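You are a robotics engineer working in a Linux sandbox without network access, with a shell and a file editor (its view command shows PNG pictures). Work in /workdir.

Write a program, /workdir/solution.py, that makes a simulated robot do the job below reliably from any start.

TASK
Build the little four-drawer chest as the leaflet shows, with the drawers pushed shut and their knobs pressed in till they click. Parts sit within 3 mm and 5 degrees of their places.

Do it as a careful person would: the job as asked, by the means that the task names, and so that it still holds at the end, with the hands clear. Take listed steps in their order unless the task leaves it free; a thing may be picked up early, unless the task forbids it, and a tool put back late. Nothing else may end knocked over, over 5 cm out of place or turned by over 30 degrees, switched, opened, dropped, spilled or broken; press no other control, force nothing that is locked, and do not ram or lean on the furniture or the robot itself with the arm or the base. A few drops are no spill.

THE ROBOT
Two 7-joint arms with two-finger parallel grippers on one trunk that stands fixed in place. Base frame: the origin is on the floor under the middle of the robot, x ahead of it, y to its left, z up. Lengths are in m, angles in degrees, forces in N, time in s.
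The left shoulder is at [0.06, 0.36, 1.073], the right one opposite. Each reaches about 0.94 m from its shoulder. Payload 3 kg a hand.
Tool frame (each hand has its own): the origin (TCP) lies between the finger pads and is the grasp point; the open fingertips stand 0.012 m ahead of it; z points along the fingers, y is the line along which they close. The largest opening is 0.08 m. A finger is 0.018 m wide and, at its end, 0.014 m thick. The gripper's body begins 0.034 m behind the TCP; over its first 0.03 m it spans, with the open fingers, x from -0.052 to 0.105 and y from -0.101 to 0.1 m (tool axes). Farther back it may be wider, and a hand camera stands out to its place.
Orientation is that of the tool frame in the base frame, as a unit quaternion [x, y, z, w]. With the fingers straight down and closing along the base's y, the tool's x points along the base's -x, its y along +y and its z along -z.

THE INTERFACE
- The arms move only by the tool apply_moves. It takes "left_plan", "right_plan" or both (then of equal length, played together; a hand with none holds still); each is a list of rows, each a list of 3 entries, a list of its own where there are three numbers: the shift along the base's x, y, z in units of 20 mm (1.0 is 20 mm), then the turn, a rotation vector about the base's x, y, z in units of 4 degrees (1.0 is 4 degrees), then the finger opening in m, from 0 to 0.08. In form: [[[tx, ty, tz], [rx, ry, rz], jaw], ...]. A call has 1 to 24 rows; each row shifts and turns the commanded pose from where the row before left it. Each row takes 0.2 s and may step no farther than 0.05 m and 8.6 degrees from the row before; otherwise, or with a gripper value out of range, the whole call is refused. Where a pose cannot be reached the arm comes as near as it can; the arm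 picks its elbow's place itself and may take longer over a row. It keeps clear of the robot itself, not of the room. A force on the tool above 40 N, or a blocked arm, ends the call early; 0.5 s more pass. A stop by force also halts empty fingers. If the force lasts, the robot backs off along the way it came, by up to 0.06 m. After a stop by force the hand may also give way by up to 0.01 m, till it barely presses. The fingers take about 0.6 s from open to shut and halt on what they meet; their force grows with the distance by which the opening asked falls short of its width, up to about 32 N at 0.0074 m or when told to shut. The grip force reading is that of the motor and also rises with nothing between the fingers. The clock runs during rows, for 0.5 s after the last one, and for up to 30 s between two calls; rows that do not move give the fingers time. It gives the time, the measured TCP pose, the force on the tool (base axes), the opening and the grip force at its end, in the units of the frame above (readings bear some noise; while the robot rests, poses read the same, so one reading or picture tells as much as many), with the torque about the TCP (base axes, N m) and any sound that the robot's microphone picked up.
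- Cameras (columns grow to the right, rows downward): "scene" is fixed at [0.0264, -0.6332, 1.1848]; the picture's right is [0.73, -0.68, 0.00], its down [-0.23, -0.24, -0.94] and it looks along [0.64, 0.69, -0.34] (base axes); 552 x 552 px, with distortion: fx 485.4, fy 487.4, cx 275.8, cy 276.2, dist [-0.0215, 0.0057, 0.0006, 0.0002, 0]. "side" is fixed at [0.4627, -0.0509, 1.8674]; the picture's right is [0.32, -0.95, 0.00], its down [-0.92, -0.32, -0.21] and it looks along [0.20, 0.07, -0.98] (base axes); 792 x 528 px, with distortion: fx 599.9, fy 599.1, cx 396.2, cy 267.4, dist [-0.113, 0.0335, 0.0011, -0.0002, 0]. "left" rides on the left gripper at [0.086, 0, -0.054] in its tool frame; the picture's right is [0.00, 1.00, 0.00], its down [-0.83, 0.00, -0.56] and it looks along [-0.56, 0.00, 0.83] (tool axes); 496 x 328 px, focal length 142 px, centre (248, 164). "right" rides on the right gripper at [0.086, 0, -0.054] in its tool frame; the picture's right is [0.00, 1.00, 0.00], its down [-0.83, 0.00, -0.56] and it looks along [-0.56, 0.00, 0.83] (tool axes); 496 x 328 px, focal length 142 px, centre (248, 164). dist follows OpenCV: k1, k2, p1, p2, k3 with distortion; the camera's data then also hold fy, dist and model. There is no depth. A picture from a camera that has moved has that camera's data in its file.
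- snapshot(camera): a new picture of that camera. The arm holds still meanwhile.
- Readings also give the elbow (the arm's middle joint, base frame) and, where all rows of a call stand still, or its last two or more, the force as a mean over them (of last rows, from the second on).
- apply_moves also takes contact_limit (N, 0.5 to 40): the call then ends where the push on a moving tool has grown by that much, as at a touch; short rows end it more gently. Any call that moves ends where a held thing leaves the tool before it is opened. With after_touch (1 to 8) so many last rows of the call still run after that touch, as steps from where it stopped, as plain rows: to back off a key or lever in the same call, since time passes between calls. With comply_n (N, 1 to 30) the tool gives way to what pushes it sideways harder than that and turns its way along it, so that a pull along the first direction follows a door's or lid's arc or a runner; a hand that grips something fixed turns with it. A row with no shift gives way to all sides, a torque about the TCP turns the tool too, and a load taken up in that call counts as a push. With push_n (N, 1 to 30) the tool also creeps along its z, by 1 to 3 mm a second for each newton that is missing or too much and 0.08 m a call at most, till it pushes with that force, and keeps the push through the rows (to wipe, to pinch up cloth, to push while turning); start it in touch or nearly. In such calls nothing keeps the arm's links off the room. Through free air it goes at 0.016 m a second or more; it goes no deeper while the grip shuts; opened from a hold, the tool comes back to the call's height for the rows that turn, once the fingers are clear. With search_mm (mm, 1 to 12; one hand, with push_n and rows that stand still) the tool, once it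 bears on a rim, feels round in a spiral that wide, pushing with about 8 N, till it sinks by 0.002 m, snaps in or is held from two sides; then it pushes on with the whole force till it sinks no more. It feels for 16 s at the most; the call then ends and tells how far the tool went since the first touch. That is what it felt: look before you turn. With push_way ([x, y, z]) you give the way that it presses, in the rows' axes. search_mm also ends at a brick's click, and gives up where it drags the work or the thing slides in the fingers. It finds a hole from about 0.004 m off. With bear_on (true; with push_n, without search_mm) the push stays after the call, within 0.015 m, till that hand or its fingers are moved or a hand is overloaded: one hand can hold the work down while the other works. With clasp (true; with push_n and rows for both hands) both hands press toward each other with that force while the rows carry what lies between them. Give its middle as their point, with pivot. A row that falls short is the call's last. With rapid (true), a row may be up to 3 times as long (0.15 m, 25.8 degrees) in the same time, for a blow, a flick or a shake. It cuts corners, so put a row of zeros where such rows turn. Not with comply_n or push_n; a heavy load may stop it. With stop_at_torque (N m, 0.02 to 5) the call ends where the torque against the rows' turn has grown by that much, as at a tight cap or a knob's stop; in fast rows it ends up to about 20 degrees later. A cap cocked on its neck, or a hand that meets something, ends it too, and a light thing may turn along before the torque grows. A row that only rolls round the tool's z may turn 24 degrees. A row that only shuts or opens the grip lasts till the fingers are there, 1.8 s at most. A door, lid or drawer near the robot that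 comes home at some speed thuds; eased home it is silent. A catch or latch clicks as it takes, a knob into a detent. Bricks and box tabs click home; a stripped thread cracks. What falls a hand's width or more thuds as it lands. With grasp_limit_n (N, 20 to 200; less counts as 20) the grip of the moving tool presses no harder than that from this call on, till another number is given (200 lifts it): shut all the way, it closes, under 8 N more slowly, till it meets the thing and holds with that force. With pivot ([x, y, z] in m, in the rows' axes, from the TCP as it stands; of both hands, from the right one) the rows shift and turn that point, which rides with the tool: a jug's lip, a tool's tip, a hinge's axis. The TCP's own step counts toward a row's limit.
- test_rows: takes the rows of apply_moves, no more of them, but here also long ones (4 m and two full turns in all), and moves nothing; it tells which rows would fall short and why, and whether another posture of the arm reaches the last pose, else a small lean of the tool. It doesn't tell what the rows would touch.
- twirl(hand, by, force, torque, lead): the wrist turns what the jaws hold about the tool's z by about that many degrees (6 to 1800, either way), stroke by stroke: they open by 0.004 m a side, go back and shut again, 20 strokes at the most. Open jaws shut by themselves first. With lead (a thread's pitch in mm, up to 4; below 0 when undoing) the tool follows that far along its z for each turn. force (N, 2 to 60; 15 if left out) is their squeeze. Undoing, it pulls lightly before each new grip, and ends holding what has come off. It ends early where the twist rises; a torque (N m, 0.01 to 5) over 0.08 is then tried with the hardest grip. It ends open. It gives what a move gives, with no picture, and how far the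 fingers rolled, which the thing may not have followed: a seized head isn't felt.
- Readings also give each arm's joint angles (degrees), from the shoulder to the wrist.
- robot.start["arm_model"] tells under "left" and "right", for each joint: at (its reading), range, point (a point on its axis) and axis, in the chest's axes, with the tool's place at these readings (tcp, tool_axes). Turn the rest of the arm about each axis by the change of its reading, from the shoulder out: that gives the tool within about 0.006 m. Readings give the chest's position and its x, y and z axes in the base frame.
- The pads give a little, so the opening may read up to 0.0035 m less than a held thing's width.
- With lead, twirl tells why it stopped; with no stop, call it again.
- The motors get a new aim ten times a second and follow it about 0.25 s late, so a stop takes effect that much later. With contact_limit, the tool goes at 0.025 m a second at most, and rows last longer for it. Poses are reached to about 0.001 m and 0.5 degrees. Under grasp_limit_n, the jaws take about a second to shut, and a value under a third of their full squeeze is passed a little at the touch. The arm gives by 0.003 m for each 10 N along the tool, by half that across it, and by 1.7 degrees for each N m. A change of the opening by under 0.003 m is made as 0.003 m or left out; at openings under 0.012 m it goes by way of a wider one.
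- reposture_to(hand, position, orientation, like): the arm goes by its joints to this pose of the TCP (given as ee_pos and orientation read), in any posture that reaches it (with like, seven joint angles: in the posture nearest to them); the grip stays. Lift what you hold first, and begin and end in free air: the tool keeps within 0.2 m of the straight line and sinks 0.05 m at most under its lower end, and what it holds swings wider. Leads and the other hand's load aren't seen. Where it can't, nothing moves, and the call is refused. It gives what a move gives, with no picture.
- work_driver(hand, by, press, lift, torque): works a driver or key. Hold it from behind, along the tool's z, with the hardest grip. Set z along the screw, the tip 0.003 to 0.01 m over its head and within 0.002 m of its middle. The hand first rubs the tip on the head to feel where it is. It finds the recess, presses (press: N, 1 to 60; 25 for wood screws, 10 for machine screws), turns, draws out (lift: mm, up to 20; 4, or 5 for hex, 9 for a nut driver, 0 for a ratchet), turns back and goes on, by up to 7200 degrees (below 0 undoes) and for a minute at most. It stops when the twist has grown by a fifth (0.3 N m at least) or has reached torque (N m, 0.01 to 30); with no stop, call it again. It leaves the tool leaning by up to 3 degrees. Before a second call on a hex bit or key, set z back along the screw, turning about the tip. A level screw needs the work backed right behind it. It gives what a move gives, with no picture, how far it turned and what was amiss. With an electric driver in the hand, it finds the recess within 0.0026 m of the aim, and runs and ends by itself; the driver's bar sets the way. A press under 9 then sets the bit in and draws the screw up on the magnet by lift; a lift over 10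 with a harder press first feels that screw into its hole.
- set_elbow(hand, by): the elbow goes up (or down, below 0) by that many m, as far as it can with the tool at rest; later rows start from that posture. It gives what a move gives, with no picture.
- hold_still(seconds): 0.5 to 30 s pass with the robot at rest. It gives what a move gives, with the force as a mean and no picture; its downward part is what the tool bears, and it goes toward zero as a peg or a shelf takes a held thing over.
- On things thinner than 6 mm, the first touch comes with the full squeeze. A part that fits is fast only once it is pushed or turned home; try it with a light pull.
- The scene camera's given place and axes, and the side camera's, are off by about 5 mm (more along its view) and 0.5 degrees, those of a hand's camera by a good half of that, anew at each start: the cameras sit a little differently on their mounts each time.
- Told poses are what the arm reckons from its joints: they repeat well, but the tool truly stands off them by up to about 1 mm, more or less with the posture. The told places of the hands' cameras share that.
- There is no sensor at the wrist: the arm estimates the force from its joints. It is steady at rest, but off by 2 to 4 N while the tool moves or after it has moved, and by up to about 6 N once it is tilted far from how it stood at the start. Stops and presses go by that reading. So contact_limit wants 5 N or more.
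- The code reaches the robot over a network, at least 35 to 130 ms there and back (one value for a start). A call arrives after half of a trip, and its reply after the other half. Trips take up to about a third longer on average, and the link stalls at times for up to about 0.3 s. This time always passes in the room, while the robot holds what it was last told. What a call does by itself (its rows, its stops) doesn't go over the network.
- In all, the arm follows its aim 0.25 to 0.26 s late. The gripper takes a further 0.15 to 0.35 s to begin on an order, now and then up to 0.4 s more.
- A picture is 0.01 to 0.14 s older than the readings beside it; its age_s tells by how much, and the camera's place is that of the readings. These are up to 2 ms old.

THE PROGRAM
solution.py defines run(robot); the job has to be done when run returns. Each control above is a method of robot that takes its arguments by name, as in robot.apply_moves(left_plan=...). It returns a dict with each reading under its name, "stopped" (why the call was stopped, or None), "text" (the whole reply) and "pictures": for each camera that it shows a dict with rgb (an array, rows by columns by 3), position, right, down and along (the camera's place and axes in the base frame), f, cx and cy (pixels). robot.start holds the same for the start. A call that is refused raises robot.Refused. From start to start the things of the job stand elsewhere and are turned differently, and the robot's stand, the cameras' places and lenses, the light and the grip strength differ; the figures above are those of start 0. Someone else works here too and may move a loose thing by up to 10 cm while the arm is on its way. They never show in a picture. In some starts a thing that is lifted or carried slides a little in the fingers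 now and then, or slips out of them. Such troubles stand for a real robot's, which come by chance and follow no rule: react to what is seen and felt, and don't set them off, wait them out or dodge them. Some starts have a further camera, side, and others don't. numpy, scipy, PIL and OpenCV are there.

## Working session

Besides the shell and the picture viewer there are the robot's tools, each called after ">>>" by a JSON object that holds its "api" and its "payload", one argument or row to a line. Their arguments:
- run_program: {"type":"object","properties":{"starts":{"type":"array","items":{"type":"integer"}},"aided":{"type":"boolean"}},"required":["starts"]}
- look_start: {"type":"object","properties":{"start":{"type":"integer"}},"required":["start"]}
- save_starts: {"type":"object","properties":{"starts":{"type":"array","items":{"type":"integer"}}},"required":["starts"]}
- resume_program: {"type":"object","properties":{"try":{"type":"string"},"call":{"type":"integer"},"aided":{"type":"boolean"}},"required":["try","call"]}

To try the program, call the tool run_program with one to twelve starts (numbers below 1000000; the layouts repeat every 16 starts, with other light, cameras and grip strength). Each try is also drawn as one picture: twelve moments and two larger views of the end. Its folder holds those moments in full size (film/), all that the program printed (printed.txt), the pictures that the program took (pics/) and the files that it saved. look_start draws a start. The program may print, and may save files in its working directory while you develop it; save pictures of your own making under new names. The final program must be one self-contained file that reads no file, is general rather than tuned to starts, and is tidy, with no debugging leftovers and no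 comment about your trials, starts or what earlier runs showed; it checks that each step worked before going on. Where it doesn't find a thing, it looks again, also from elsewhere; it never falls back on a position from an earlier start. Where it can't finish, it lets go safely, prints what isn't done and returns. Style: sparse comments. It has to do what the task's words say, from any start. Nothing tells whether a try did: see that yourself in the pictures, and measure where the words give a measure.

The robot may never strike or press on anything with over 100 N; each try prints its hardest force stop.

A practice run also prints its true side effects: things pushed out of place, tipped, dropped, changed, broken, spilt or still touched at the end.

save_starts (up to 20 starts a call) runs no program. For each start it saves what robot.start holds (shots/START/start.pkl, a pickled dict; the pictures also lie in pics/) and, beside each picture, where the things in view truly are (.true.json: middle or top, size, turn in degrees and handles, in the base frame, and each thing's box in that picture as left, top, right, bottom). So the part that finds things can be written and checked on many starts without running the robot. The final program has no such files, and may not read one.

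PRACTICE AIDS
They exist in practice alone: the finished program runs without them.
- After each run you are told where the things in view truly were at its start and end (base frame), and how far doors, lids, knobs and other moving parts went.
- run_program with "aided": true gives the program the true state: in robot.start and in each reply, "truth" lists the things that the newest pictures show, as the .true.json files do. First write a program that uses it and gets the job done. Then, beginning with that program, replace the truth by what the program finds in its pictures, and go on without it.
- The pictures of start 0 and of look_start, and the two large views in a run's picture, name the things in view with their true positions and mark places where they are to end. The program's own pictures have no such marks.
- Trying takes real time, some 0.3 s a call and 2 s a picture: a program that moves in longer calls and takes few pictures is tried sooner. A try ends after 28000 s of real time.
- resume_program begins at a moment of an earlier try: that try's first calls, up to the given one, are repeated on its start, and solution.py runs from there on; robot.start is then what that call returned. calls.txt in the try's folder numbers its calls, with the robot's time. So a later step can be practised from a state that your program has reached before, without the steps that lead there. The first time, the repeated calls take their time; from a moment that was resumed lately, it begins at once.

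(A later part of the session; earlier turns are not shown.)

```bash
cd /workdir; cat src/i_seer.py src/j_handler.py
```

```text
# ---------------------------------------------------------------- looking

# Places of the hand over the bench: x, y, z, heading, tilt.
SURVEY = [(0.14, 0.27, 0.21, 0, 0), (0.17, 0.20, 0.21, -70, 0), (0.17, 0.30, 0.21, 70, 0), (0.22, 0.25, 0.21, 0, 20),
          (0.13, 0.03, 0.21, 0, 0), (0.20, 0.00, 0.19, -50, 15), (0.20, -0.02, 0.19, 50, 15),
          (0.17, -0.20, 0.17, 0, 0), (0.20, -0.19, 0.17, 70, 0), (0.23, -0.30, 0.17, 0, 15),
          (0.20, -0.34, 0.17, -70, 0)]
STANDING = sigmas(1.5, 1.5, 0.5, 0, 0, 1.5)


class Seer(Mover):
    def __init__(self, robot):
        super().__init__(robot)
        pictures = robot.start["pictures"]
        self.first_views = [View(pictures[arm.hand], arm.eye, arm.width, arm.other.pose) for arm in self.arms]

    def views_from(self, places):
        views = []
        for x, y, z, heading, tilt in places:
            poses = [self.world.bench.pose @ tool_at((x, y, z + dz), heading, tilt) for dz in (0, 0.05, 0.1)]
            option = self.choose((arm, [T], None) for T in poses for arm in self.nearest_arms(T)
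                                 if arm is not self.steadying and not arm.held
                                 and clear([T], OPEN, self.obstacles(arm), 0.015))
            if option:
                arm, (T,), _ = option
                self.try_travel(arm, T, OPEN)
                views.append(arm.look())
        return views

    def calibrate(self, views):
        for arm in self.arms:
            calibrate_on_fingers(arm.eye, self.first_views + views)

    def find_bench(self):
        views, level = list(self.first_views), min(arm.chain.shoulder[2] for arm in self.arms) - 0.29
        self.calibrate([])
        for bearing in (0, -45, 45):
            mat = find_mat(views, level)
            self.world.bench.pose = turn("z", bearing) @ frame((0.5, 0, level)) if mat is None else mat
            views += self.views_from([(0, -0.1, 0.25, 0, 0), (0.13, 0.1, 0.25, 0, 0)])
            mat = find_mat(views, level)
            if mat is not None:
                self.world.bench.pose = find_mat(views, bench_height(views, mat))
                return
        raise Trouble("the work mat was not found")

    def survey(self):
        world, views = self.world, []
        for offset in ((0, 0, 0, 0, 0), (-0.04, 0.05, 0.02, 0, 0), (0, -0.06, 0, -20, 0)):
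            views += self.views_from(np.add(SURVEY, offset))
            self.calibrate(views)
            if world.find_fixtures(views):
                break
        else:
            raise Trouble("rack and board were not found")
        for part in world.take_stock(views, [arm.eye for arm in self.arms]):
            self.search(part)

    def views_round(self, part, headings):
        x, y, _ = move(inv(self.world.bench.pose) @ part.pose, part.shape.middle)
        return self.views_from([(np.clip(x, 0.05, 0.22), y, 0.16, heading, 10) for heading in headings])

    def search(self, part):
        """Looks for a part round the place where it was last known, then all over the bench."""
        last = part.pose
        views = [] if last is None else self.views_round(part, (-60, 0, 60))
        for places in ([], SURVEY, np.add(SURVEY, (-0.03, 0.06, -0.04, 20, 0)))[not views:]:
            views += self.views_from(places)
            found = self.world.find(views, part)
            if found and not upright(part.pose):
                views += self.views_round(part, (80, 25, -25, -80))
                part.pose = last
                found = self.world.find(views, part)
            if found:
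                return self.world.follow_chest()
            part.pose = last
        raise Trouble(f"the {part.name} was not found")

    def sight(self, view, thing, enough=GOOD, earlier=()):
        """Refines the pose of a thing that stands on something; returns by how much it was off."""
        before, spin = thing.pose, 0 if thing.shape in (DOWEL, KNOB) else 0.03 / thing.shape.radius
        sizes = [7] if thing.shape is DOWEL else [7, 25]
        spreads = [sigmas(size, size, 0, 0, 0, min(size * spin, 17)) for size in sizes]
        if refine([view, *earlier], thing, STANDING, spreads, self.world.scene) < enough:
            thing.pose = before
            raise Trouble(f"the {thing.name} is not where it was", thing)
        if thing.shape is DOWEL:
            thing.pose = before
        self.world.follow_chest()
        return np.linalg.norm(thing.pose[:3, 3] - before[:3, 3])

    def side_views(self, arm, part):
        """A view of the part under the hand with the wrist rolled aside, if there is room for that."""
        here, things, middle = arm.aim, self.obstacles(arm), move(part.pose, [part.shape.middle])
        for height, angle in itertools.product((0, 0.03), (80, -80, 45, -45)):
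            way = [raised(here, height), raised(here, height) @ turn("z", angle)]
            camera = move(way[1], arm.eye.pose[:3, 3])
            hidden = any(t.shape.hides(move(inv(t.pose), camera), move(inv(t.pose), middle))[0]
                         for t in things if t is not part)
            if not hidden and clear(sampled(way, 0.015, 9), arm.jaw, things, 0.005) and arm.can_follow(*way):
                arm.go(*way)
                view = arm.look()
                arm.go(way[0], here)
                return [view]
        return []

    def sight_dowel(self, arm, dowel, here):
        """One view hardly tells how far away a dowel stands: the hand comes down to here for more."""
        views, before = [arm.look()], dowel.pose
        arm.go(here, pace=0.02)
        views += [arm.look(), *self.side_views(arm, dowel)]
        if refine(views, dowel, sigmas(2, 2, 2, 0, 0, 0), [sigmas(5, 5, 2, 0, 0, 0)], self.world.scene) < GOOD:
            dowel.pose = before
            raise Trouble("the dowel is not where it was", dowel)
        dowel.pose = frame((*dowel.pose[:2, 3], before[2, 3]), before[:3, :3])

    def sight_held(self, view, part):
        """Measures how the part lies between the fingers, where it may have slid or swung."""
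        near = hinged(sigmas(1.2, 0.3, 1.2, 0.3, 0.8, 0.3), part.gripped)
        wide = [hinged(sigmas(x, 0, z, 0, swing, 0), part.gripped) for x, z, swing in ((2, 2, 7), (9, 9, 2))]
        if part.shape is DOWEL:  # dowel and knob are too small for the picture to tell how far away they are
            near, wide = sigmas(0.3, 0.7, 0.2, 0, 0, 0), []
        elif part.shape is KNOB:
            near, *wide = (sigmas(x, y, 0, 0, 0, 0, part.pose[:3, :3]) for x, y in ((0.3, 1), (0, 6)))
        part.pose = part.gripped
        if refine([view], part, near, wide, self.world.scene) < 0.4:
            part.pose = part.gripped
        elif apart(part.pose, part.gripped)[0] > 2.5 * MM:
            part.gripped = part.pose


# ---------------------------------------------------------------- picking up and putting down

# The tool's pose in the part's frame, the opening to come with, the width read when it is held,
# and how far off the middle the open fingers come down.
Grip = namedtuple("Grip", "pose jaw width aside", defaults=[0])
Carry = namedtuple("Carry", "part grip way risk")
FRONT_TILT = 47


def grips(point, headings, tilts, jaw, width, flip=False):
    return [Grip(tool_at(np.array(point) * MM, heading, tilt, flip), jaw * MM, width * MM)
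            for tilt in tilts for heading in headings]


def fingertip(T, jaw=0.0):
    """The lowest point of the fingers, or the middle of their lowest edge."""
    x, y = -np.sign(T[2, :2]) * (np.abs(T[2, :2]) > 0.1)
    return move(T, (0.009 * x, (0.0145 + jaw / 2) * y, 0.0124))


def on_tips(T, jaw=0.0):
    """The tool pose that has the lowest point of its fingers where T has its origin."""
    return shifted(T, T[:3, 3] - fingertip(T, jaw))


def pinch(point, side, heading, tilt, flip, width):
    """The fingers' very tips on a narrow thing, coming from one side along the part's x."""
    tool = mm(*point) @ turn("y", 90 * side) @ on_tips(tool_at((0, 0, 0), heading, tilt, flip))
    return Grip(tool, (width + 14) * MM, width * MM)


PANEL_GRIPS = grips((0, 0, 90), (90, -90), (0, 15, 28), 32, 12)
BACK_GRIPS = [grip for x in (-34, 34) for grip in grips((x, 0, 87.5), (0, 180), (0, 12), 22, 6)]
# A dowel has to lie along the whole pad, or it tilts when it is pressed. By its head it can only be moved aside.
DOWEL_GRIPS = [grip._replace(pose=grip.pose @ mm(x, 0, 0)) for tilt, x in ((0, 0), (20, 0), (0, 4), (0, -4), (36, 0))
               for grip in grips((0, 0, 22), range(0, 360, 30), (tilt,), 24, 7)]
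HEAD_GRIPS = [grip._replace(pose=raised(grip.pose, 9 * MM)) for grip in DOWEL_GRIPS]
TOP_GRIPS = grips((0, 0, 33), (0, 180), (0, 20, 35), 40, 14)
DRAWER_GRIPS = [grip._replace(aside=aside * MM) for jaw, aside in ((59, 0), (59, 1.2), (59, -1.2), (57, 0))
                for grip in grips((0, -43.5, 41), (90,), (FRONT_TILT,), jaw, 54, True)]
KNOB_GRIPS = grips((0, -11, 11), (90,), (FRONT_TILT,), 30, 16.5, True)
SHIFTING_GRIPS = {DOWEL: DOWEL_GRIPS + HEAD_GRIPS,
                  DRAWER: grips((0, -42, 44), (0, 180), (0, 15), 26, 9),
                  KNOB: grips((0, -6.7, 8.5), (90, -90), (0,), 30, 16.5) + grips((0, 0, 8), (0, 180), (0, 15), 38, 25.4)
                  + grips((0, -6.7, 10.5), (90, -90), (20,), 30, 16.5)}
# A lying panel is lifted by one end of its rib; the other hand then takes it by the other end of its top edge.
RIB_GRIPS = [pinch((7.1 * side, -30 * end, 56.5), side, 90 * end, tilt, flip, 5)
             for tilt in (12, 0, 28) for flip in (False, True) for end in (1, -1) for side in (1, -1)]
END_GRIPS = [grip for flip in (False, True) for end in (1, -1)
             for grip in grips((0, -25 * end, 90), (90 * end,), (15, 28), 32, 12, flip)]
# Offsets in mm at which a held part feels for its opening: along the finger pads, and across them.
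PECKS = [(0, 0), (1.6, 0), (-1.6, 0), (0, 1.3), (0, -1.3), (3.2, 0), (-3.2, 0), (4.8, 0), (-4.8, 0)]


def backed(T, height):
    """The tool drawn back along its fingers till it is so much higher."""
    return shifted(T, T[:3, 2] * height / T[2, 2])


def taking(part, grip):
    return part.pose @ grip.pose @ frame((0, grip.aside, 0))


def safest_first(options):
    """Puts off the options with little room for the fingers, and even more those that have failed before."""
    later = []
    for option in options:
        if option[2].risk:
            later.append(option)
        else:
            yield option
    yield from sorted(later, key=lambda option: option[2].risk)


def lifted(take):
    """Where the tool takes a thing first: up, and a hand that leans far also back, from under what overhangs it."""
    return backed(raised(take, 0.012), 0.03 * (take[2, 2] > -0.72))


def leaning(corner, roll, pitch):
    """A panel's lean that makes one corner of its foot the lowest point."""
    side, end = np.sign(corner[:2])
    return frame(corner) @ turn("y", side * roll) @ turn("x", -end * pitch) @ frame(-corner)


def misfit(shape, T, seat):
    """How far the lower part of a shape is from its seat, as a share of what is allowed."""
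    points = shape.points[shape.points[:, 2] < 0.02]
    return np.abs((move(T, points) - move(seat, points)) / (0.003, 0.003, 0.0025)).max()


class Handler(Seer):
    def __init__(self, robot):
        super().__init__(robot)
        self.misses = []

    def carries(self, parts, grips, ref, way):
        """Options for taking one of the parts along the way, a list of its poses in the frame of ref."""
        for part, grip in itertools.product(parts, grips):
            take, put = taking(part, grip), [ref.pose @ X @ grip.pose for X in way]
            top = max(take[2, 3] + part.shape.high[2] + 0.03, put[0][2, 3])
            across = [at_height(lifted(take), top), at_height(put[0], top)]
            poses = [backed(take, 0.045), take, lifted(take), *across, *put]
            fetching = sampled([take, poses[0], raised(poses[0], 0.08), *poses[:4]], 0.015, 9)
            for arm in self.nearest_arms(take, put[-1]):
                things, others = self.obstacles(arm), self.obstacles(arm, part)
                if (arm is not self.steadying and in_range(arm, poses) and clear(fetching, grip.jaw, things)
                        and clear(sampled(poses[4:], 0.015, 9), grip.jaw, others)):
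                    tight = part.shape is DOWEL and not clear(fetching[:4], grip.jaw, others, 3 * MM)
                    failed = sum(apart(take, T)[0] < 2 * MM and abs(take[:3, 1] @ T[:3, 1]) > 0.99 for T in self.misses)
                    yield arm, poses, Carry(part, grip, way, tight + 2 * failed)

    def fetch(self, options):
        """Picks up the part of the first option that works; returns the arm and the way for it, or None."""
        option = self.choose(safest_first(options))
        if option:
            arm, _, carry = option
            self.grasp(arm, carry.part, carry.grip)
            return arm, carry.way

    def approach(self, arm, part, grip):
        """Brings the open fingers to just over the part, as the hand's camera sees it."""
        take, planned = functools.partial(taking, part, grip), part.pose
        hover = move(part.pose, part.shape.points)[:, 2].max() - take()[2, 3] + 0.022
        arm.jaw = grip.jaw
        self.travel(arm, backed(take(), max(hover + 0.02, 0.045)))
        if part.shape is DOWEL:
            self.sight_dowel(arm, part, backed(take(), hover))
            return arm.go(backed(take(), hover - 0.006), pace=0.02)
        sideways = self.side_views(arm, part) if part.shape is BACK else []  # it is taken edge on
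        for _ in range(4):
            moved = self.sight(arm.look(), part, earlier=sideways)
            if np.any(np.greater(apart(planned, part.pose), (0.012, 8))):
                raise Trouble(f"the {part.name} has been moved")
            if moved < 1.5 * MM and arm.pose[2, 3] < take()[2, 3] + hover + 0.01:
                break
            arm.go(backed(take(), hover), pace=0.02)

    def grasp(self, arm, part, grip):
        self.approach(arm, part, grip)
        take = taking(part, grip)
        if arm.feel(between(arm.aim, take)[:3]) and arm.pose[2, 3] > take[2, 3] + 2.5 * MM:
            self.misses.append(take)
            raise Trouble(f"the fingers met something on their way to the {part.name}", part)
        for tries_left in (1, 0):
            arm.grip(0)
            arm.rest()
            excess = arm.width - grip.width
            if abs(excess) < 3 * MM:
                break
            arm.grip(grip.jaw)
            if excess < 0 or not tries_left:
                self.misses.append(take)
                raise Trouble(f"the fingers missed the {part.name}", part)
            arm.shift(UP * 2 * MM)  # they may have shut on its holder
        arm.grip_used, arm.held, part.origin = grip, part, part.pose
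        offset = (inv(arm.pose) @ take)[:3, 3] * (1, 0, 1)
        part.pose = part.gripped = shifted(inv(grip.pose), offset)
        part.hand = arm.hand
        if arm.other.held:
            giver, arm.other.held = arm.other, None
            giver.grip(giver.grip_used.jaw)
            giver.shift(-giver.pose[:3, 2] * 0.1)
        taken = arm.aim
        arm.go(raised(taken, 0.012), lifted(taken), pace=0.008)

    def release(self, arm, away):
        part, arm.held = arm.held, None
        part.pose, part.hand = arm.pose @ part.pose, None
        arm.grip(arm.grip_used.jaw)
        arm.rest(1)
        arm.shift(away, 0.01)

    def tool_for(self, arm, pose):
        return pose @ inv(arm.held.pose)

    def short(self, arm, pose, way):
        """How far the held part still has to go along the way to get to a pose."""
        return between(arm.pose @ arm.held.pose, pose)[:3] @ way

    def advance(self, arm, pose, limit=6):
        """Moves the held part to a pose, by the hand's true lean, unless it touches something first."""
        reached = frame(arm.aim[:3, 3], arm.pose[:3, :3]) @ arm.held.pose
        return arm.feel(between(reached, pose)[:3], limit)

    def observe(self, arm, ref):
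        """Measures the held part and the chest in one picture."""
        view, chest = arm.look(), self.world.chest
        self.sight_held(view, arm.held)
        if arm.held.shape is DRAWER and (arm.grip_used.pose @ arm.held.pose)[2, 3] < -6 * MM:
            raise Trouble("the drawer has slid to the fingertips")
        if arm.held is not self.world.top and self.sight(view, chest, 0.4) > 0.012:  # the top hides it
            raise Trouble("the chest has been moved")
        if ref is not chest:
            ref.pose, play = chest.pose @ ref.seat, 1.5 if ref.shape is DOWEL_HOLE else 0.7  # a side panel may lean
            fit([view], {ref: sigmas(play, 0.7, 0, 0, 0, 0.5, chest.pose[:3, :3])}, self.world.scene, (2, 1.2))

    def align(self, arm, ref, X, standoff=None):
        """Brings the held part to X in the frame of ref, as the hand's camera sees the two."""
        for look in range(4):
            self.observe(arm, ref)
            goal = self.tool_for(arm, ref.pose @ X)
            off, angle = apart(arm.aim, goal)
            if look and off < MM and angle < 0.4:
                break
            if standoff is not None and (off > 4 * MM or angle > 2):
                arm.go(self.tool_for(arm, ref.pose @ standoff), pace=0.008)
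            arm.go(goal, pace=0.008)

    def enter(self, arm, goal, way, depth, sunk, firm=True):
        """Gets the held part to sink so far into an opening of this depth before the goal; feels for it if need be."""
        aside, start = arm.pose[:3, 1], depth + 0.003
        across, inside = unit(np.cross(aside, way)), depth - sunk
        for a, b in PECKS:
            offset = (a * across + b * aside) * MM
            if not self.advance(arm, shifted(goal, offset - way * start)):
                self.advance(arm, shifted(goal, offset - way * max(depth - 0.022, -0.004)))
            if firm and self.short(arm, goal, way) > inside:
                arm.press(way, 9, 3)
            if self.short(arm, goal, way) < inside:
                arm.held.pose = arm.held.gripped = shifted(arm.held.pose, -offset @ arm.pose[:3, :3])
                return True
            start = self.short(arm, goal, way) + 0.003
            arm.shift(-way * 0.01)  # half of it only takes the push off
        if firm:
            self.advance(arm, shifted(goal, -way * inside))
            arm.press(way, 9, 2, search_mm=3)
        return self.short(arm, goal, way) < inside

    def seen_in(self, arm, seat):
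        self.observe(arm, self.world.chest)
        return misfit(arm.held.shape, arm.pose @ arm.held.pose, self.world.chest.pose @ seat) < 1

    def into_slot(self, arm, seat, corner):
        """Dips a corner of the leaning panel into its slot, slides it to the slot's end and side, and rights it."""
        goal, (side, end) = self.world.chest.pose @ seat, np.sign(corner[:2])
        stages = [(-2, -2.5, 5, 1.5), (-2, 1, 5, 1.5), (-2, 2, 5, 0), (1.5, 2, 5, 0), (2.5, 2, 0, 0)]
        poses = [goal @ mm(side * x, end * y, 7) @ leaning(corner, roll, pitch) for x, y, roll, pitch in stages]
        arm.go(self.tool_for(arm, raised(poses[0], 0.008)), pace=0.008)
        self.advance(arm, raised(poses[0], -0.005), 5)
        tools = sampled([self.tool_for(arm, T) for T in poses], 0.002, 1)
        arm.play([between(A, B) for A, B in zip(tools, tools[1:])], push_n=6, push_way=[0, 0, -1])
        arm.press(-UP, 12, 3)
        return abs(self.short(arm, goal, -UP)) < 1.8 * MM or self.seen_in(arm, seat)

    def into_grooves(self, arm, seat):
        """Slides the back down without force. With a corner beside its groove it swings in the fingers."""
        back, goal = arm.held, self.world.chest.pose @ seat
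        if self.enter(arm, goal, -UP, 0.096, 0.014, firm=False):
            self.sight_held(arm.look(), back)
            if back.match > 0.4 and apart(arm.pose @ back.pose, goal)[1] < 4:
                arm.feel(-UP * (self.short(arm, goal, -UP) + 0.004), 9)
        if self.short(arm, goal, -UP) < 0.014:
            arm.press(-UP, 12, 3)
            return True

    def onto_dowels(self, arm, seat):
        """A top that is on its dowels is not lifted again, as that would lift the sides too."""
        goal = self.world.chest.pose @ seat
        entered = self.enter(arm, goal, -UP, 0.016, 0.004)
        if entered and self.short(arm, goal, -UP) > 2 * MM:
            arm.feel(-UP * (self.short(arm, goal, -UP) + 0.004), 12)
        arm.press(-UP, 12, 3)
        return self.short(arm, goal, -UP) < 0.012 or self.seen_in(arm, seat)

    def into_hole(self, arm, goal, depth):
        """Sinks the held dowel into its hole, feeling round for it if need be. One that has slid down touches early."""
        if not self.advance(arm, raised(goal, depth + 0.003)):
            self.advance(arm, raised(goal, 0.006))
        rim = max(depth, self.short(arm, goal, -UP))
        for force, options in ((12, {}), (9, {"search_mm": 3}), (15, {})):
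            if self.short(arm, goal, -UP) > rim - 0.005:
                arm.press(-UP, force, 3, **options)
        return self.short(arm, goal, -UP) < rim - 0.0035

    def lower(self, arm, seat, depth, insert, tries):
        """Brings the held part over its seat on the chest, which it enters so far above it, and has it inserted."""
        part, chest = arm.held, self.world.chest
        above = raised(seat, depth + 0.018)
        self.travel(arm, self.tool_for(arm, chest.pose @ above))
        for _ in range(tries):
            self.align(arm, chest, raised(seat, depth + 0.01))
            goal = chest.pose @ seat
            if insert(arm, seat):
                return self.leave_seated(arm, seat, goal, self.short(arm, goal, -UP) > 2 * MM)
            arm.shift(UP * (depth + 0.017 - self.short(arm, goal, -UP)), 0.006)
        raise Trouble(f"the {part.name} does not go into its seat", chest)

    def leave_seated(self, arm, seat, goal, high):
        part = arm.held
        self.release(arm, UP * 0.043)
        if high:
            self.tamp(arm, part, goal)
        self.world.attach(part, seat)
        self.sight(arm.look(), self.world.chest, 0.35)

    def tamp(self, arm, part, goal):
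        """Pushes a part down to the goal with the shut fingertips, which also feel whether it is there."""
        head = move(goal, (0, 0, part.shape.high[2]))

        def proud():
            return fingertip(arm.pose)[2] - head[2]

        arm.grip(0)
        self.try_travel(arm, tool_at(head + UP * (0.04 + max(0, between(goal, part.pose)[2])), yaw_of(arm.aim) + 180))
        arm.go(shifted(arm.aim, (head - fingertip(arm.aim)) * (1, 1, 0)), pace=0.015)
        arm.feel(-UP * (proud() + 0.003))
        arm.press(-UP, 12, 5)
        if proud() > 1.2 * MM:
            arm.press(-UP, 30, 8, bear_on=True)
            for _ in range(15):
                before = proud()
                arm.call("hold_still", seconds=6)
                if before - proud() < 0.2 * MM:
                    break
        left = proud()
        arm.shift(UP * 0.048, 0.008)
        if abs(left) > 5 * MM:
            raise Trouble(f"the {part.name} is not in its seat", part)
        if left > 3 * MM:
            print(f"The {part.name} stands {left / MM:.0f} mm proud of its place.")

    def set_down(self, arm, pose, height=0.018):
        """Sets the held part down by feel, from so high over its place."""
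        part = arm.held
        self.travel(arm, self.tool_for(arm, raised(pose, height)))
        self.sight_held(arm.look(), part)
        arm.go(self.tool_for(arm, raised(pose, height)), pace=0.008)
        arm.feel(-UP * (height + 0.008), 5)
        self.release(arm, -arm.pose[:3, 2] * 0.04)
        part.pose = pose
        self.sight(arm.look(), part)

    def put_back(self, arm):
        """Returns what the hand holds to where it was taken, else sets it down on what is below."""
        part = arm.held
        for alone, height in itertools.product((False, True), (0.06, 0.03, 0.09)):
            if alone:
                self.leave_chest()
            if self.route(arm, self.tool_for(arm, raised(part.origin, height))):
                return self.set_down(arm, part.origin, height)
        arm.feel(-UP * (move(arm.pose @ part.pose, part.shape.points)[:, 2].min() - self.world.level + 0.005), 5)
        self.release(arm, UP * 0.04)
        raise Trouble(f"the {part.name} could not be put back", part)

    def let_go(self, arm):
        """Frees the hand of what it holds, or draws it back from what it is close to."""
        if arm.held:
            self.put_back(arm)
        elif arm is not self.steadying and not clear([arm.pose], arm.width, self.obstacles(arm), 0.004):
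            arm.shift(-arm.pose[:3, 2] * 0.04, 0.01)

    def relocate(self, part, places):
        """Sets the part down at the first of the places that an arm can take it to."""
        bench = self.world.bench
        for T in places:
            way = [inv(bench.pose) @ X for X in (raised(T, 0.015), T)]
            taken = self.fetch(self.carries([part], SHIFTING_GRIPS[part.shape], bench, way))
            if taken:
                self.set_down(taken[0], T)
                return True

    def receipts(self, giver, tool, pose, part, ways):
        """Options for the other hand to take a panel at this pose, off the giver's tool, along one of the ways."""
        for grip, way in ways:
            take = pose @ grip.pose
            poses = [backed(take, 0.065), take] + [self.world.chest.pose @ X @ grip.pose for X in way]
            if take[2, 2] < -0.4 and clear(sampled(poses[:2], 0.02, 9), grip.jaw, [hand_at(tool, 0.02)], 0.008):
                yield giver.other, poses, Carry(part, grip, way, 0)

    def offers(self, part, ways):
        """Options for lifting a panel by its rib to where the other hand can take it."""
        bench, y = self.world.bench, self.world.gap_middle(0.1)[0]
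        for yaw, lean, grip, hand in itertools.product((0, 35, -35, 70, -70), (45, 60), RIB_GRIPS, (1, -1)):
            side = np.sign(grip.pose[0, 3])
            X = flat(0.08, y, 0.17, 90 * hand * side + yaw) @ turn("y", -side * lean)
            ribbed = np.isclose((side * part.shape.points[:, 0]).max(), 12 * MM)
            for arm, poses, carry in self.carries([part] * int(ribbed), [grip], bench, [X]):
                onward = self.receipts(arm, poses[-1], bench.pose @ X, part, ways)
                if arm.hand == HANDS[hand < 0] and any(self.postures(taker, way) for taker, way, _ in onward):
                    yield arm, poses, carry

    def hand_over(self, part, ways):
        """Gets a lying panel into a hand by its top edge; returns what fetch does."""
        taken = self.fetch(self.offers(part, ways))
        if not taken:
            return None
        giver, (X,) = taken
        self.travel(giver, self.tool_for(giver, self.world.bench.pose @ X))
        self.sight_held(giver.look(), part)
        held, origin = part.pose, part.origin
        part.pose, part.hand, self.steadying = giver.pose @ held, None, giver
        try:
            taken = self.fetch(self.receipts(giver, giver.pose, part.pose, part, ways))
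        finally:
            self.steadying = None
            part.origin = origin if giver.held else part.holder.pose @ part.home
            if giver.held:
                part.pose, part.hand = held, giver.hand
        if not taken:
            raise Trouble(f"the other hand cannot take the {part.name}")
        self.retire(giver)
        return taken
```

```bash
cd /workdir; cat src/k_job.py src/c_parts.py
```

```text
# ---------------------------------------------------------------- the job

DRAWER_WAY = [mm(0, -128, 6), mm(0, -106, 0.75), mm(0, -40, 0.75)]
KNOB_WAY = [KNOB_SEAT @ mm(0, -45, 0), KNOB_SEAT]
HOLD_SPOTS = [(x, 42, 132) for x in (0, -30, 30)] + [(x, y, 132) for y in (42, 28, 14) for x in (-71, 71)]
DRAWER_PUSH = tool_at((0, -0.0615, 0.026), 90, FRONT_TILT, True)


def either_way(seat):
    return [seat, seat @ turn("z", 180)]


# Leaning fingertips set into a slot of the plinth, by which it can be slid and turned.
WEDGES = [Grip(on_tips(mm(x, y, 22) @ turn("z", heading) @ tool_at((-0.0045, 0, -0.004), 0, 22, flip)), jaw, 0)
          for x, y, jaw in [(0, -3.5, 0.055)] + [(x, y, jaw) for y, jaw in ((3, 0.06), (-18, 0.03), (24, 0.03))
                                                 for x in (-PITCH, PITCH)]
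          for flip in (False, True) for heading in (0, 180)]
# A finger's corner hooked into an end of the middle slot: it reaches farther, but only draws the plinth along.
HOOKS = [Grip(on_tips(mm(0, y, 19) @ turn("z", heading) @ mm(5, -3.75 * side, 0) @ turn("x", 18 * side)
                      @ tool_at((0, 0, 0), 0, tilt, flip), 0.07), 0.07, 0)
         for y, heading in ((-50.25, 90), (43.25, -90)) for tilt, flip in ((28, False), (36, True)) for side in (1, -1)]


class Job(Handler):
    def __init__(self, robot):
        super().__init__(robot)
        self.station = None

    # ---- where the chest is built

    def front_poses(self, chest):
        """Where the tool has to be for the drawers and knobs of a chest with this pose."""
        return [chest @ seat @ X @ grip.pose for seat in DRAWER_SEATS
                for way, grip in ((DRAWER_WAY, DRAWER_GRIPS[0]), (KNOB_WAY, KNOB_GRIPS[0])) for X in way]

    def holds(self, arm, chest):
        """Options for bearing on the top with shut fingers, out of the way of the hand that works at the front."""
        things = [hand_at(T, 0.06) for T in self.front_poses(chest)[8:]]
        carcass = Thing("chest", self.world.carcass, chest)
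        tilts, headings, rolls = range(0, 76, 15), range(0, 360, 30), (0, 180, 90, 270)
        for tilt, spot, heading, roll in itertools.product(tilts, HOLD_SPOTS, headings, rolls):
            T = on_tips(chest @ mm(*spot) @ tool_at((0, 0, 0), heading, tilt) @ turn("z", roll))
            poses = [raised(T, 0.05), T]
            if (in_range(arm, poses) and clear(poses[::-1], 0, things, 0.012)
                    and clear([raised(T, 0.004)], 0, [carcass])):
                yield arm, poses, None

    def worth(self, chest):
        """In how many ways, up to five, the chest could be held there; 0 if it could not be built there."""
        world, back = self.world, self.world.panels[3]
        arm, front = self.nearest_arms(world.board.pose)[0], self.front_poses(chest)
        fixed = [world.bench, world.rack, world.board]
        if any(touch(PLINTH, raised(chest, 0.008), t.shape, t.pose, 0.006) for t in fixed):
            return 0
        if not (clear(front, 0.06, fixed + world.knobs + world.drawers, 0.002) and self.postures(arm, front)):
            return 0
        backs = ([back.pose @ grip.pose, raised(chest @ S @ grip.pose, 0.12), chest @ S @ grip.pose]
                 for grip in BACK_GRIPS for S in either_way(back.seat))
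        if not any(self.postures(hand, poses) for poses in backs for hand in self.arms):
            return 0
        holds = (1 for _, poses, _ in self.holds(arm.other, chest) if self.postures(arm.other, poses))
        return sum(itertools.islice(holds, 5))

    def choose_station(self):
        best = 0
        for yaw, x, aside in itertools.product((0, 20, -20, 50, -50), (0.135, 0.115, 0.1, 0.085), (0.025, 0.012, 0)):
            y, to_rack = self.world.gap_middle(x)
            station = self.world.bench.pose @ flat(x, y + to_rack * aside, 0, yaw) @ FACING
            if best < 5 and (worth := self.worth(station)) > best:
                best, self.station = worth, station
        if not best:
            raise Trouble("no place to build the chest at")

    # ---- step 1: the plinth

    def plinth_path(self):
        world, start = self.world, self.world.chest.pose
        things = world.obstacles(world.chest, world.bench, world.leaflet, *world.dowels)
        spots = [move(world.bench.pose, (x, world.gap_middle(x)[0] + dy, 0))
                 for x in (0.16, 0.135, 0.19, 0.11, 0.22) for dy in (0, 0.008, -0.008)]
        ways = [[]] + [[frame(p, start[:3, :3]), frame(p, self.station[:3, :3])] for p in spots]
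        for margin, way in itertools.product((0.012, 0.005, 0.001), ways):
            path = sampled([start, *way, self.station], 0.01, 5)
            midway = [T for T in path
                      if all(np.dot(apart(T, end), (1, 0.002)) > 2 * margin for end in (start, self.station))]
            if not any(touch(PLINTH, T, t.shape, t.pose, margin) for T in midway for t in things):
                return path
        raise Trouble("no room to slide the plinth")

    def clear_dowels(self, path):
        """Stands dowels aside that are in the plinth's way or would be shut in; returns one that stays in its way."""
        world = self.world
        for dowel in world.dowels:
            others, walls = world.obstacles(world.chest, *world.panels), Thing("chest", world.walls, self.station)
            takes = ([backed(T, 0.06), T, raised(T, 0.11)] for T in (dowel.pose @ grip.pose for grip in DOWEL_GRIPS))
            in_way = any(touch(PLINTH, T, DOWEL, dowel.pose, 0.01) for T in path)
            if in_way or not any(clear(poses, 0.024, others) and clear(sampled(poses, 0.02, 9), 0.024, [walls], 0.005)
                                 and any(self.postures(arm, poses) for arm in self.arms) for poses in takes):
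                if not self.relocate(dowel, world.free_places(dowel, [dowel.pose], path[::2])) and in_way:
                    return dowel

    def path_away(self, dowel):
        """A short slide of the plinth that gives the fingers room at a dowel."""
        start, things = self.world.chest.pose, self.world.obstacles(self.world.chest, self.world.bench)
        ends = [shifted(start, move(turn("z", heading), (0.03, 0, 0))) for heading in range(0, 360, 30)]
        for end in sorted(ends, key=lambda T: -PLINTH.distance(move(inv(T), dowel.pose[:3, 3]))):
            path = sampled([start, end], 0.005, 5)
            if not any(touch(PLINTH, T, t.shape, t.pose, MM) for T in path[1:] for t in things):
                return path
        raise Trouble("a dowel is in the plinth's way")

    def strokes(self, path):
        """Options for sliding the plinth along the path, or along as much of it as may be."""
        legs = [(WEDGES, path[:max(2, int(share * len(path)))]) for share in (1, 0.7, 0.45, 0.25)]
        for length in (0.075, 0.035):
            leg = [frame(T[:3, 3], path[0][:3, :3]) for T in path if apart(path[0], T)[0] < length]
            way = unit(move(inv(path[0]), leg[-1][:3, 3]))
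            legs.append(([hook for hook in HOOKS if np.sign(hook.pose[1, 3]) * way[1] > 0.6], leg))
        for wedge, leg in ((wedge, leg) for wedges, leg in legs for wedge in wedges):
            poses = [T @ wedge.pose for T in leg]
            before, after = [raised(poses[0], 0.06), raised(poses[0], 0.03)], [poses[-1], raised(poses[-1], 0.04)]
            for arm in self.nearest_arms(poses[0], poses[-1]):
                things = self.obstacles(arm, self.world.chest)
                if in_range(arm, poses) and clear(before + poses[::2] + after, wedge.jaw, things, 0.004):
                    yield arm, before[1:] + poses[:-1:max(4, len(poses) // 10)] + after, (wedge, leg)

    def bring_plinth(self):
        chest = self.world.chest
        for _ in range(10):
            off, angle = apart(chest.pose, self.station)
            if off < 0.006 and angle < 3:
                self.station = chest.pose
                self.clear_dowels([chest.pose])
                return
            path = self.plinth_path()
            if dowel := self.clear_dowels(path):
                path = self.path_away(dowel)
            option = self.choose(self.strokes(path))
            if not option:
                raise Trouble("no way to slide the plinth")
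            arm, _, (wedge, leg) = option
            arm.jaw = wedge.jaw
            self.travel(arm, raised(chest.pose @ wedge.pose, 0.06))
            for height in (0.02, 0.008):
                view = arm.look()
                self.sight(view, chest)
                if self.world.slot_contrast([view]) < -0.05:
                    chest.pose = chest.pose @ turn("z", 180)
                if np.any(np.greater(apart(chest.pose, path[0]), (0.008, 6))):
                    raise Trouble("the plinth is not as it was")
                arm.go(raised(chest.pose @ wedge.pose, height), pace=0.02)
            arm.feel(-UP * 0.012)
            if arm.pose[2, 3] > (chest.pose @ wedge.pose)[2, 3] + 0.006:
                raise Trouble("the fingertips missed the plinth's slot", chest)
            arm.press(-UP, 8, 3)
            poses = [T @ wedge.pose for T in sampled([chest.pose] + leg[1:], 0.005, 3)]
            steps = [between(A, B) * [1, 1, 0, 0, 0, 1] for A, B in zip(poses, poses[1:])]
            arm.play(steps, push_n=8, push_way=[0, 0, -1])
            slid = arm.pose @ inv(wedge.pose)
            chest.pose = flat(*slid[:2, 3], self.world.level, yaw_of(slid))
            arm.shift(UP * 0.05)
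            self.sight(arm.look(), chest)
        raise Trouble("the plinth does not get to its place")

    # ---- steps 2 to 6: the carcass

    def fit_from_above(self, part, choices, depth, insert, tries=3, lean=np.eye(4)):
        """Fits the part by the first of the choices (grip, seat) that the arms can manage."""
        chest = self.world.chest
        ways = [(grip, [raised(S, depth + 0.018), raised(S @ lean, 0.004), S]) for grip, S in choices]
        taken = self.fetch(option for grip, way in ways for option in self.carries([part], [grip], chest, way))
        if not taken and not upright(part.pose):
            taken = self.hand_over(part, ways)
        if not taken:
            raise Trouble(f"no way to fit the {part.name}", part)
        arm, way = taken
        self.lower(arm, way[-1], depth, insert, tries)

    def fit_panel(self, panel):
        seat = self.world.chest.pose @ panel.seat
        side = np.sign(move(inv(seat), self.nearest_arms(panel.pose, seat)[0].chain.shoulder)[0])
        corner = np.array([side * 6 * MM, panel.shape.low[1], 0])
        self.fit_from_above(panel, itertools.product(PANEL_GRIPS + END_GRIPS, [panel.seat]), 0.008,
                            functools.partial(self.into_slot, corner=corner), lean=leaning(corner, 5, 1.5))

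    def fit_back(self, back):
        self.fit_from_above(back, itertools.product(BACK_GRIPS, either_way(back.seat)), 0.096, self.into_grooves, 1)

    def fetch_dowel(self, seat):
        """The camera had best look along the panel: then a dowel that misses its hole cannot pass beside it."""
        world = self.world
        loose = [dowel for dowel in world.dowels if not dowel.fitted]
        ways = [(grip, [raised(S, 0.032), raised(S, 0.009)]) for heading in (90, 60, 120, 30, 150, 0)
                for grip in DOWEL_GRIPS for S in either_way(seat @ turn("z", heading - yaw_of(grip.pose)))]
        for _ in range(3):
            taken = self.fetch(option for grip, way in ways for option in self.carries(loose, [grip], world.chest, way))
            if taken:
                return taken
            if not any(self.relocate(dowel, world.free_places(dowel, [dowel.pose])) for dowel in loose):
                break
        raise Trouble("no way to take a dowel", min(loose, key=lambda dowel: dowel.match))

    def fit_dowel(self, seat):
        chest, hole = self.world.chest, Part("hole", DOWEL_HOLE, seat)
        arm, (above, _) = self.fetch_dowel(seat)
        turned = frame(R=above[:3, :3])
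        self.travel(arm, self.tool_for(arm, chest.pose @ above))
        for _ in range(3):
            self.align(arm, hole, raised(turned, 0.024))
            if self.into_hole(arm, hole.pose @ turned, 0.014):
                return self.leave_seated(arm, seat, hole.pose, True)
            arm.shift(UP * 0.024, 0.006)
        raise Trouble("the dowel does not go into its hole", chest)

    def fit_top(self):
        top = self.world.top
        self.fit_from_above(top, itertools.product(TOP_GRIPS, either_way(top.seat)), 0.016, self.onto_dowels)

    # ---- steps 7 and 8: drawers and knobs

    def steady_chest(self):
        if self.steadying:
            return self.renew_hold()
        chest = self.world.chest
        option = self.choose(self.holds(self.nearest_arms(self.world.board.pose)[1], chest.pose))
        if not option:
            raise Trouble("no way to hold the chest")
        arm, (above, T), _ = option
        arm.jaw = 0
        self.travel(arm, above)
        if self.sight(arm.look(), chest, enough=0.35) > 0.008:
            raise Trouble("the chest has been moved")
        arm.go(raised(T, 0.008), pace=0.02)
        arm.feel(-UP * 0.014)
        arm.press(-UP, 26, bear_on=True)
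        self.steadying = arm

    def renew_hold(self):
        """An overload of either arm ends the push."""
        if self.steadying.force[2] < 12:
            self.steadying.press(-UP, 26, bear_on=True)

    def fetch_from_board(self, parts, grips, ref, way):
        """Picks up a drawer or knob for the front. One that is out of the wrist's reach is first set down nearer."""
        loose, homes = [part for part in parts if not part.fitted], [part.holder.pose @ part.home for part in parts]

        def handy(part, place):
            here, part.pose = part.pose, place
            good = (apart(here, place)[0] > 0.005 and self.world.vacant(part, raised(place, 2 * MM), 0)
                    and any(self.postures(arm, poses) for arm, poses, _ in self.carries([part], grips, ref, way)))
            part.pose = here
            return good

        for _ in range(3):
            self.steady_chest()
            taken = self.fetch(self.carries(loose, grips, ref, way))
            if taken:
                return taken[0]
            self.leave_chest()
            if not any(self.relocate(part, (T for T in homes if handy(part, T))) for part in loose):
                break
        raise Trouble(f"no way to take a {parts[0].name}", min(loose, key=lambda part: part.match))

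    def fit_drawer(self, seat):
        world, chest = self.world, self.world.chest
        arm = self.fetch_from_board(world.drawers, DRAWER_GRIPS, chest, [seat @ X for X in DRAWER_WAY])
        drawer = arm.held
        self.travel(arm, self.tool_for(arm, chest.pose @ seat @ DRAWER_WAY[0]))
        for _ in range(4):
            self.renew_hold()
            self.align(arm, chest, seat @ DRAWER_WAY[1], seat @ DRAWER_WAY[0])
            inward, goal = chest.pose[:3, 1], chest.pose @ seat @ mm(0, 0, 0.75)
            if self.enter(arm, goal, inward, 0.093, 0.007):
                arm.feel(inward * (self.short(arm, goal, inward) - 0.04), 10)
            if self.short(arm, goal, inward) < 0.046:
                self.release(arm, -inward * 0.035)
                return world.attach(drawer, seat)
            arm.shift(inward * (self.short(arm, goal, inward) - 0.112), 0.006)
        raise Trouble("the drawer does not go into its opening")

    def shut(self, seat):
        """Pushes a drawer home with the shut fingertips."""
        self.steady_chest()
        arm, chest = self.steadying.other, self.world.chest
        inward, home = chest.pose[:3, 1], chest.pose @ seat @ DRAWER_PUSH
        arm.grip(0)
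        if not self.choose([(arm, [shifted(home, -inward * 0.055), shifted(home, -inward * 0.003)], None)]):
            raise Trouble("no way to shut the drawer")
        self.travel(arm, shifted(home, -inward * 0.055))
        for limit in (7, 14, 22):
            arm.feel(inward * (between(arm.pose, home)[:3] @ inward + 0.004), limit)
            stop = arm.pose
            if between(stop, home)[:3] @ inward < 1.5 * MM:
                break
        arm.shift(-inward * 0.05)
        self.sight(arm.look(), chest, 0.4)
        if between(stop, chest.pose @ seat @ DRAWER_PUSH)[:3] @ inward > 5 * MM:
            raise Trouble("the drawer is not shut")

    def fit_knob(self, drawer):
        chest = self.world.chest
        arm = self.fetch_from_board(self.world.knobs, KNOB_GRIPS, drawer, KNOB_WAY)
        knob, clicks = arm.held, arm.clicks
        self.travel(arm, self.tool_for(arm, drawer.pose @ KNOB_WAY[0]))
        for higher in (0, 3.5):  # no picture shows if it has slid down in the fingers
            self.renew_hold()
            self.align(arm, drawer, KNOB_SEAT @ mm(0, -38, higher))
            inward, goal = chest.pose[:3, 1], drawer.pose @ KNOB_SEAT @ mm(0, 0, higher)
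            if not self.advance(arm, shifted(goal, -inward * 0.01)):
                self.advance(arm, shifted(goal, inward * 0.004))
            if arm.clicks == clicks and self.short(arm, goal, inward) > 2.6 * MM:
                arm.press(inward, 9, 2, search_mm=4)
            for force in (12, 17, 23):
                if arm.clicks == clicks and self.short(arm, goal, inward) < 3.5 * MM:
                    arm.press(inward, force, 6)
            if arm.clicks > clicks:
                self.release(arm, -inward * 0.045)
                return self.world.attach(knob, drawer.seat @ KNOB_SEAT)
            arm.shift(inward * (self.short(arm, goal, inward) - 0.05), 0.008)
        raise Trouble("the knob does not click in")

    # ---- the whole

    def attempt(self, step, *arguments):
        """Does a step, and again after a trouble, unless its part has been fitted by then."""
        lost, troubles, fitted = [], [], self.world.fitted
        while True:
            try:
                self.recover(lost, len(troubles) > 1)
                if fitted == self.world.fitted:
                    step(*arguments)
                return
            except Trouble as trouble:
                print("trouble:", trouble)
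                troubles.append(str(trouble))
                if len(troubles) > 9 or troubles.count(troubles[-1]) > 3:
                    raise
                if trouble.missing and trouble.missing not in lost:
                    lost.append(trouble.missing)

    def recover(self, lost, afresh):
        for arm in self.arms:
            self.let_go(arm)
        if lost or afresh:
            self.leave_chest()
        while lost:
            self.search(lost[-1])
            lost.pop()

    def build(self):
        world = self.world
        self.attempt(self.find_bench)
        self.attempt(self.survey)
        self.choose_station()
        self.attempt(self.bring_plinth)
        for panel in world.panels:
            self.attempt(self.fit_back if panel.shape is BACK else self.fit_panel, panel)
        for seat in DOWEL_SEATS:
            self.attempt(self.fit_dowel, seat)
        self.attempt(self.fit_top)
        for seat in DRAWER_SEATS:
            self.attempt(self.fit_drawer, seat)
            self.attempt(self.shut, seat)
        for drawer in sorted(world.drawers, key=lambda drawer: drawer.seat[2, 3]):
            self.attempt(self.fit_knob, drawer)

    def withdraw(self):
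        """Lets go of everything and takes the hands clear."""
        for step, arm in itertools.product((self.let_go, self.retire), self.arms):
            try:
                self.leave_chest()
                step(arm)
            except Trouble as trouble:
                print("trouble:", trouble)


def run(robot):
    job = Job(robot)
    try:
        job.build()
    except Trouble as trouble:
        print("Not finished:", trouble, "- not fitted:", ", ".join(p.name for p in job.world.parts[1:] if not p.fitted))
    job.withdraw()

# Parts in their own axes: x to the right as seen from the chest's front, y to the back, z up from the foot.
PITCH = 67.3
SLOT_WALLS = [(6.25, PITCH - 6.25, -50.25, 56.25, 14, 22), (PITCH + 6.25, 92, -50.25, 56.25, 14, 22)]
PLINTH = Shape([(-92, 92, -72, 72, 0, 14), (-92, 92, -72, -50.25, 14, 22), (-92, 92, 56.25, 72, 14, 22),
                (-6.25, 6.25, 43.25, 56.25, 14, 22)] + SLOT_WALLS + mirrored(SLOT_WALLS))
SIDE_BOXES = [(-6, 6, -53, 41, 0, 104), (-6, 1, 41, 47.6, 0, 104), (-6, 6, 47.6, 53, 0, 104), (6, 12, -50, 40, 54, 59)]
LEFT_SIDE = Shape(SIDE_BOXES, holes=[(2, (0, -3, 104), 4.25)])
RIGHT_SIDE = Shape(mirrored(SIDE_BOXES), holes=[(2, (0, -3, 104), 4.25)])
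MIDDLE = Shape([(-6, 6, -46.5, 46.5, 0, 104), (-12, 12, -43.5, 46.5, 54, 59)])
BACK = Shape([(-65.5, 65.5, -3, 3, 0, 95.5)])
DOWEL = Shape(rods=[(2, (0, 0, 15), 4, 13.9), (2, (0, 0, 15), 2.9, 15)])
DOWEL_HOLE = Shape(holes=[(2, (0, 0, 14.1), 4.25)], wires=[((x, -35, 14.1), (x, 35, 14.1)) for x in (-6, 6)])
TOP = Shape([(-86, 86, -60, 60, 0, 14)], rods=[(0, (0, 0, 31), 7, 39)],
            holes=[(2, (-PITCH, 0, 14), 4.25), (2, (PITCH, 0, 14), 4.25)])
DRAWER_WALL = [(22.5, 27, -37.5, 46.5, 0, 43.5)]
DRAWER = Shape([(-27, 27, -46.5, -37.5, 0, 43.5), (-22.5, 22.5, 42, 46.5, 0, 40.5), (-22.5, 22.5, -37.5, 42, 0, 4)]
               + DRAWER_WALL + mirrored(DRAWER_WALL), holes=[(1, (0, -46.5, 22), 3)])
KNOB = Shape(rods=[(1, (0, -6.7, 0), 9, 6), (1, (0, 2.3, 0), 5, 3), (1, (0, 9, 0), 3, 3.7)])
KNOB_CORE = np.mgrid[-5:6:2.5, -11:3:2.5, 0:1].reshape(3, -1).T * MM

RAILS = [(x + a, x + b, -123, -44, 9, 21) for x in (-99, -34, 31.5) for a, b in ((-12, -6.5), (6.5, 12))]
RACK = Shape([(-144, 145, -155, 155, 0, 9), (94, 130, 30, 130, 9, 21), (98, 103, -115, -25, 9, 35.5),
              (109.6, 114.6, -115, -25, 9, 35.5)] + RAILS, step=4)
BOARD = Shape([(-138, 138, -123.5, 123.5, 0, 9)], step=4)
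BENCH = Shape([(-25, 600, -650, 650, -40, 0)], step=8)
COLUMNS = (-109.5, -36.5, 36.5, 109.5)
```

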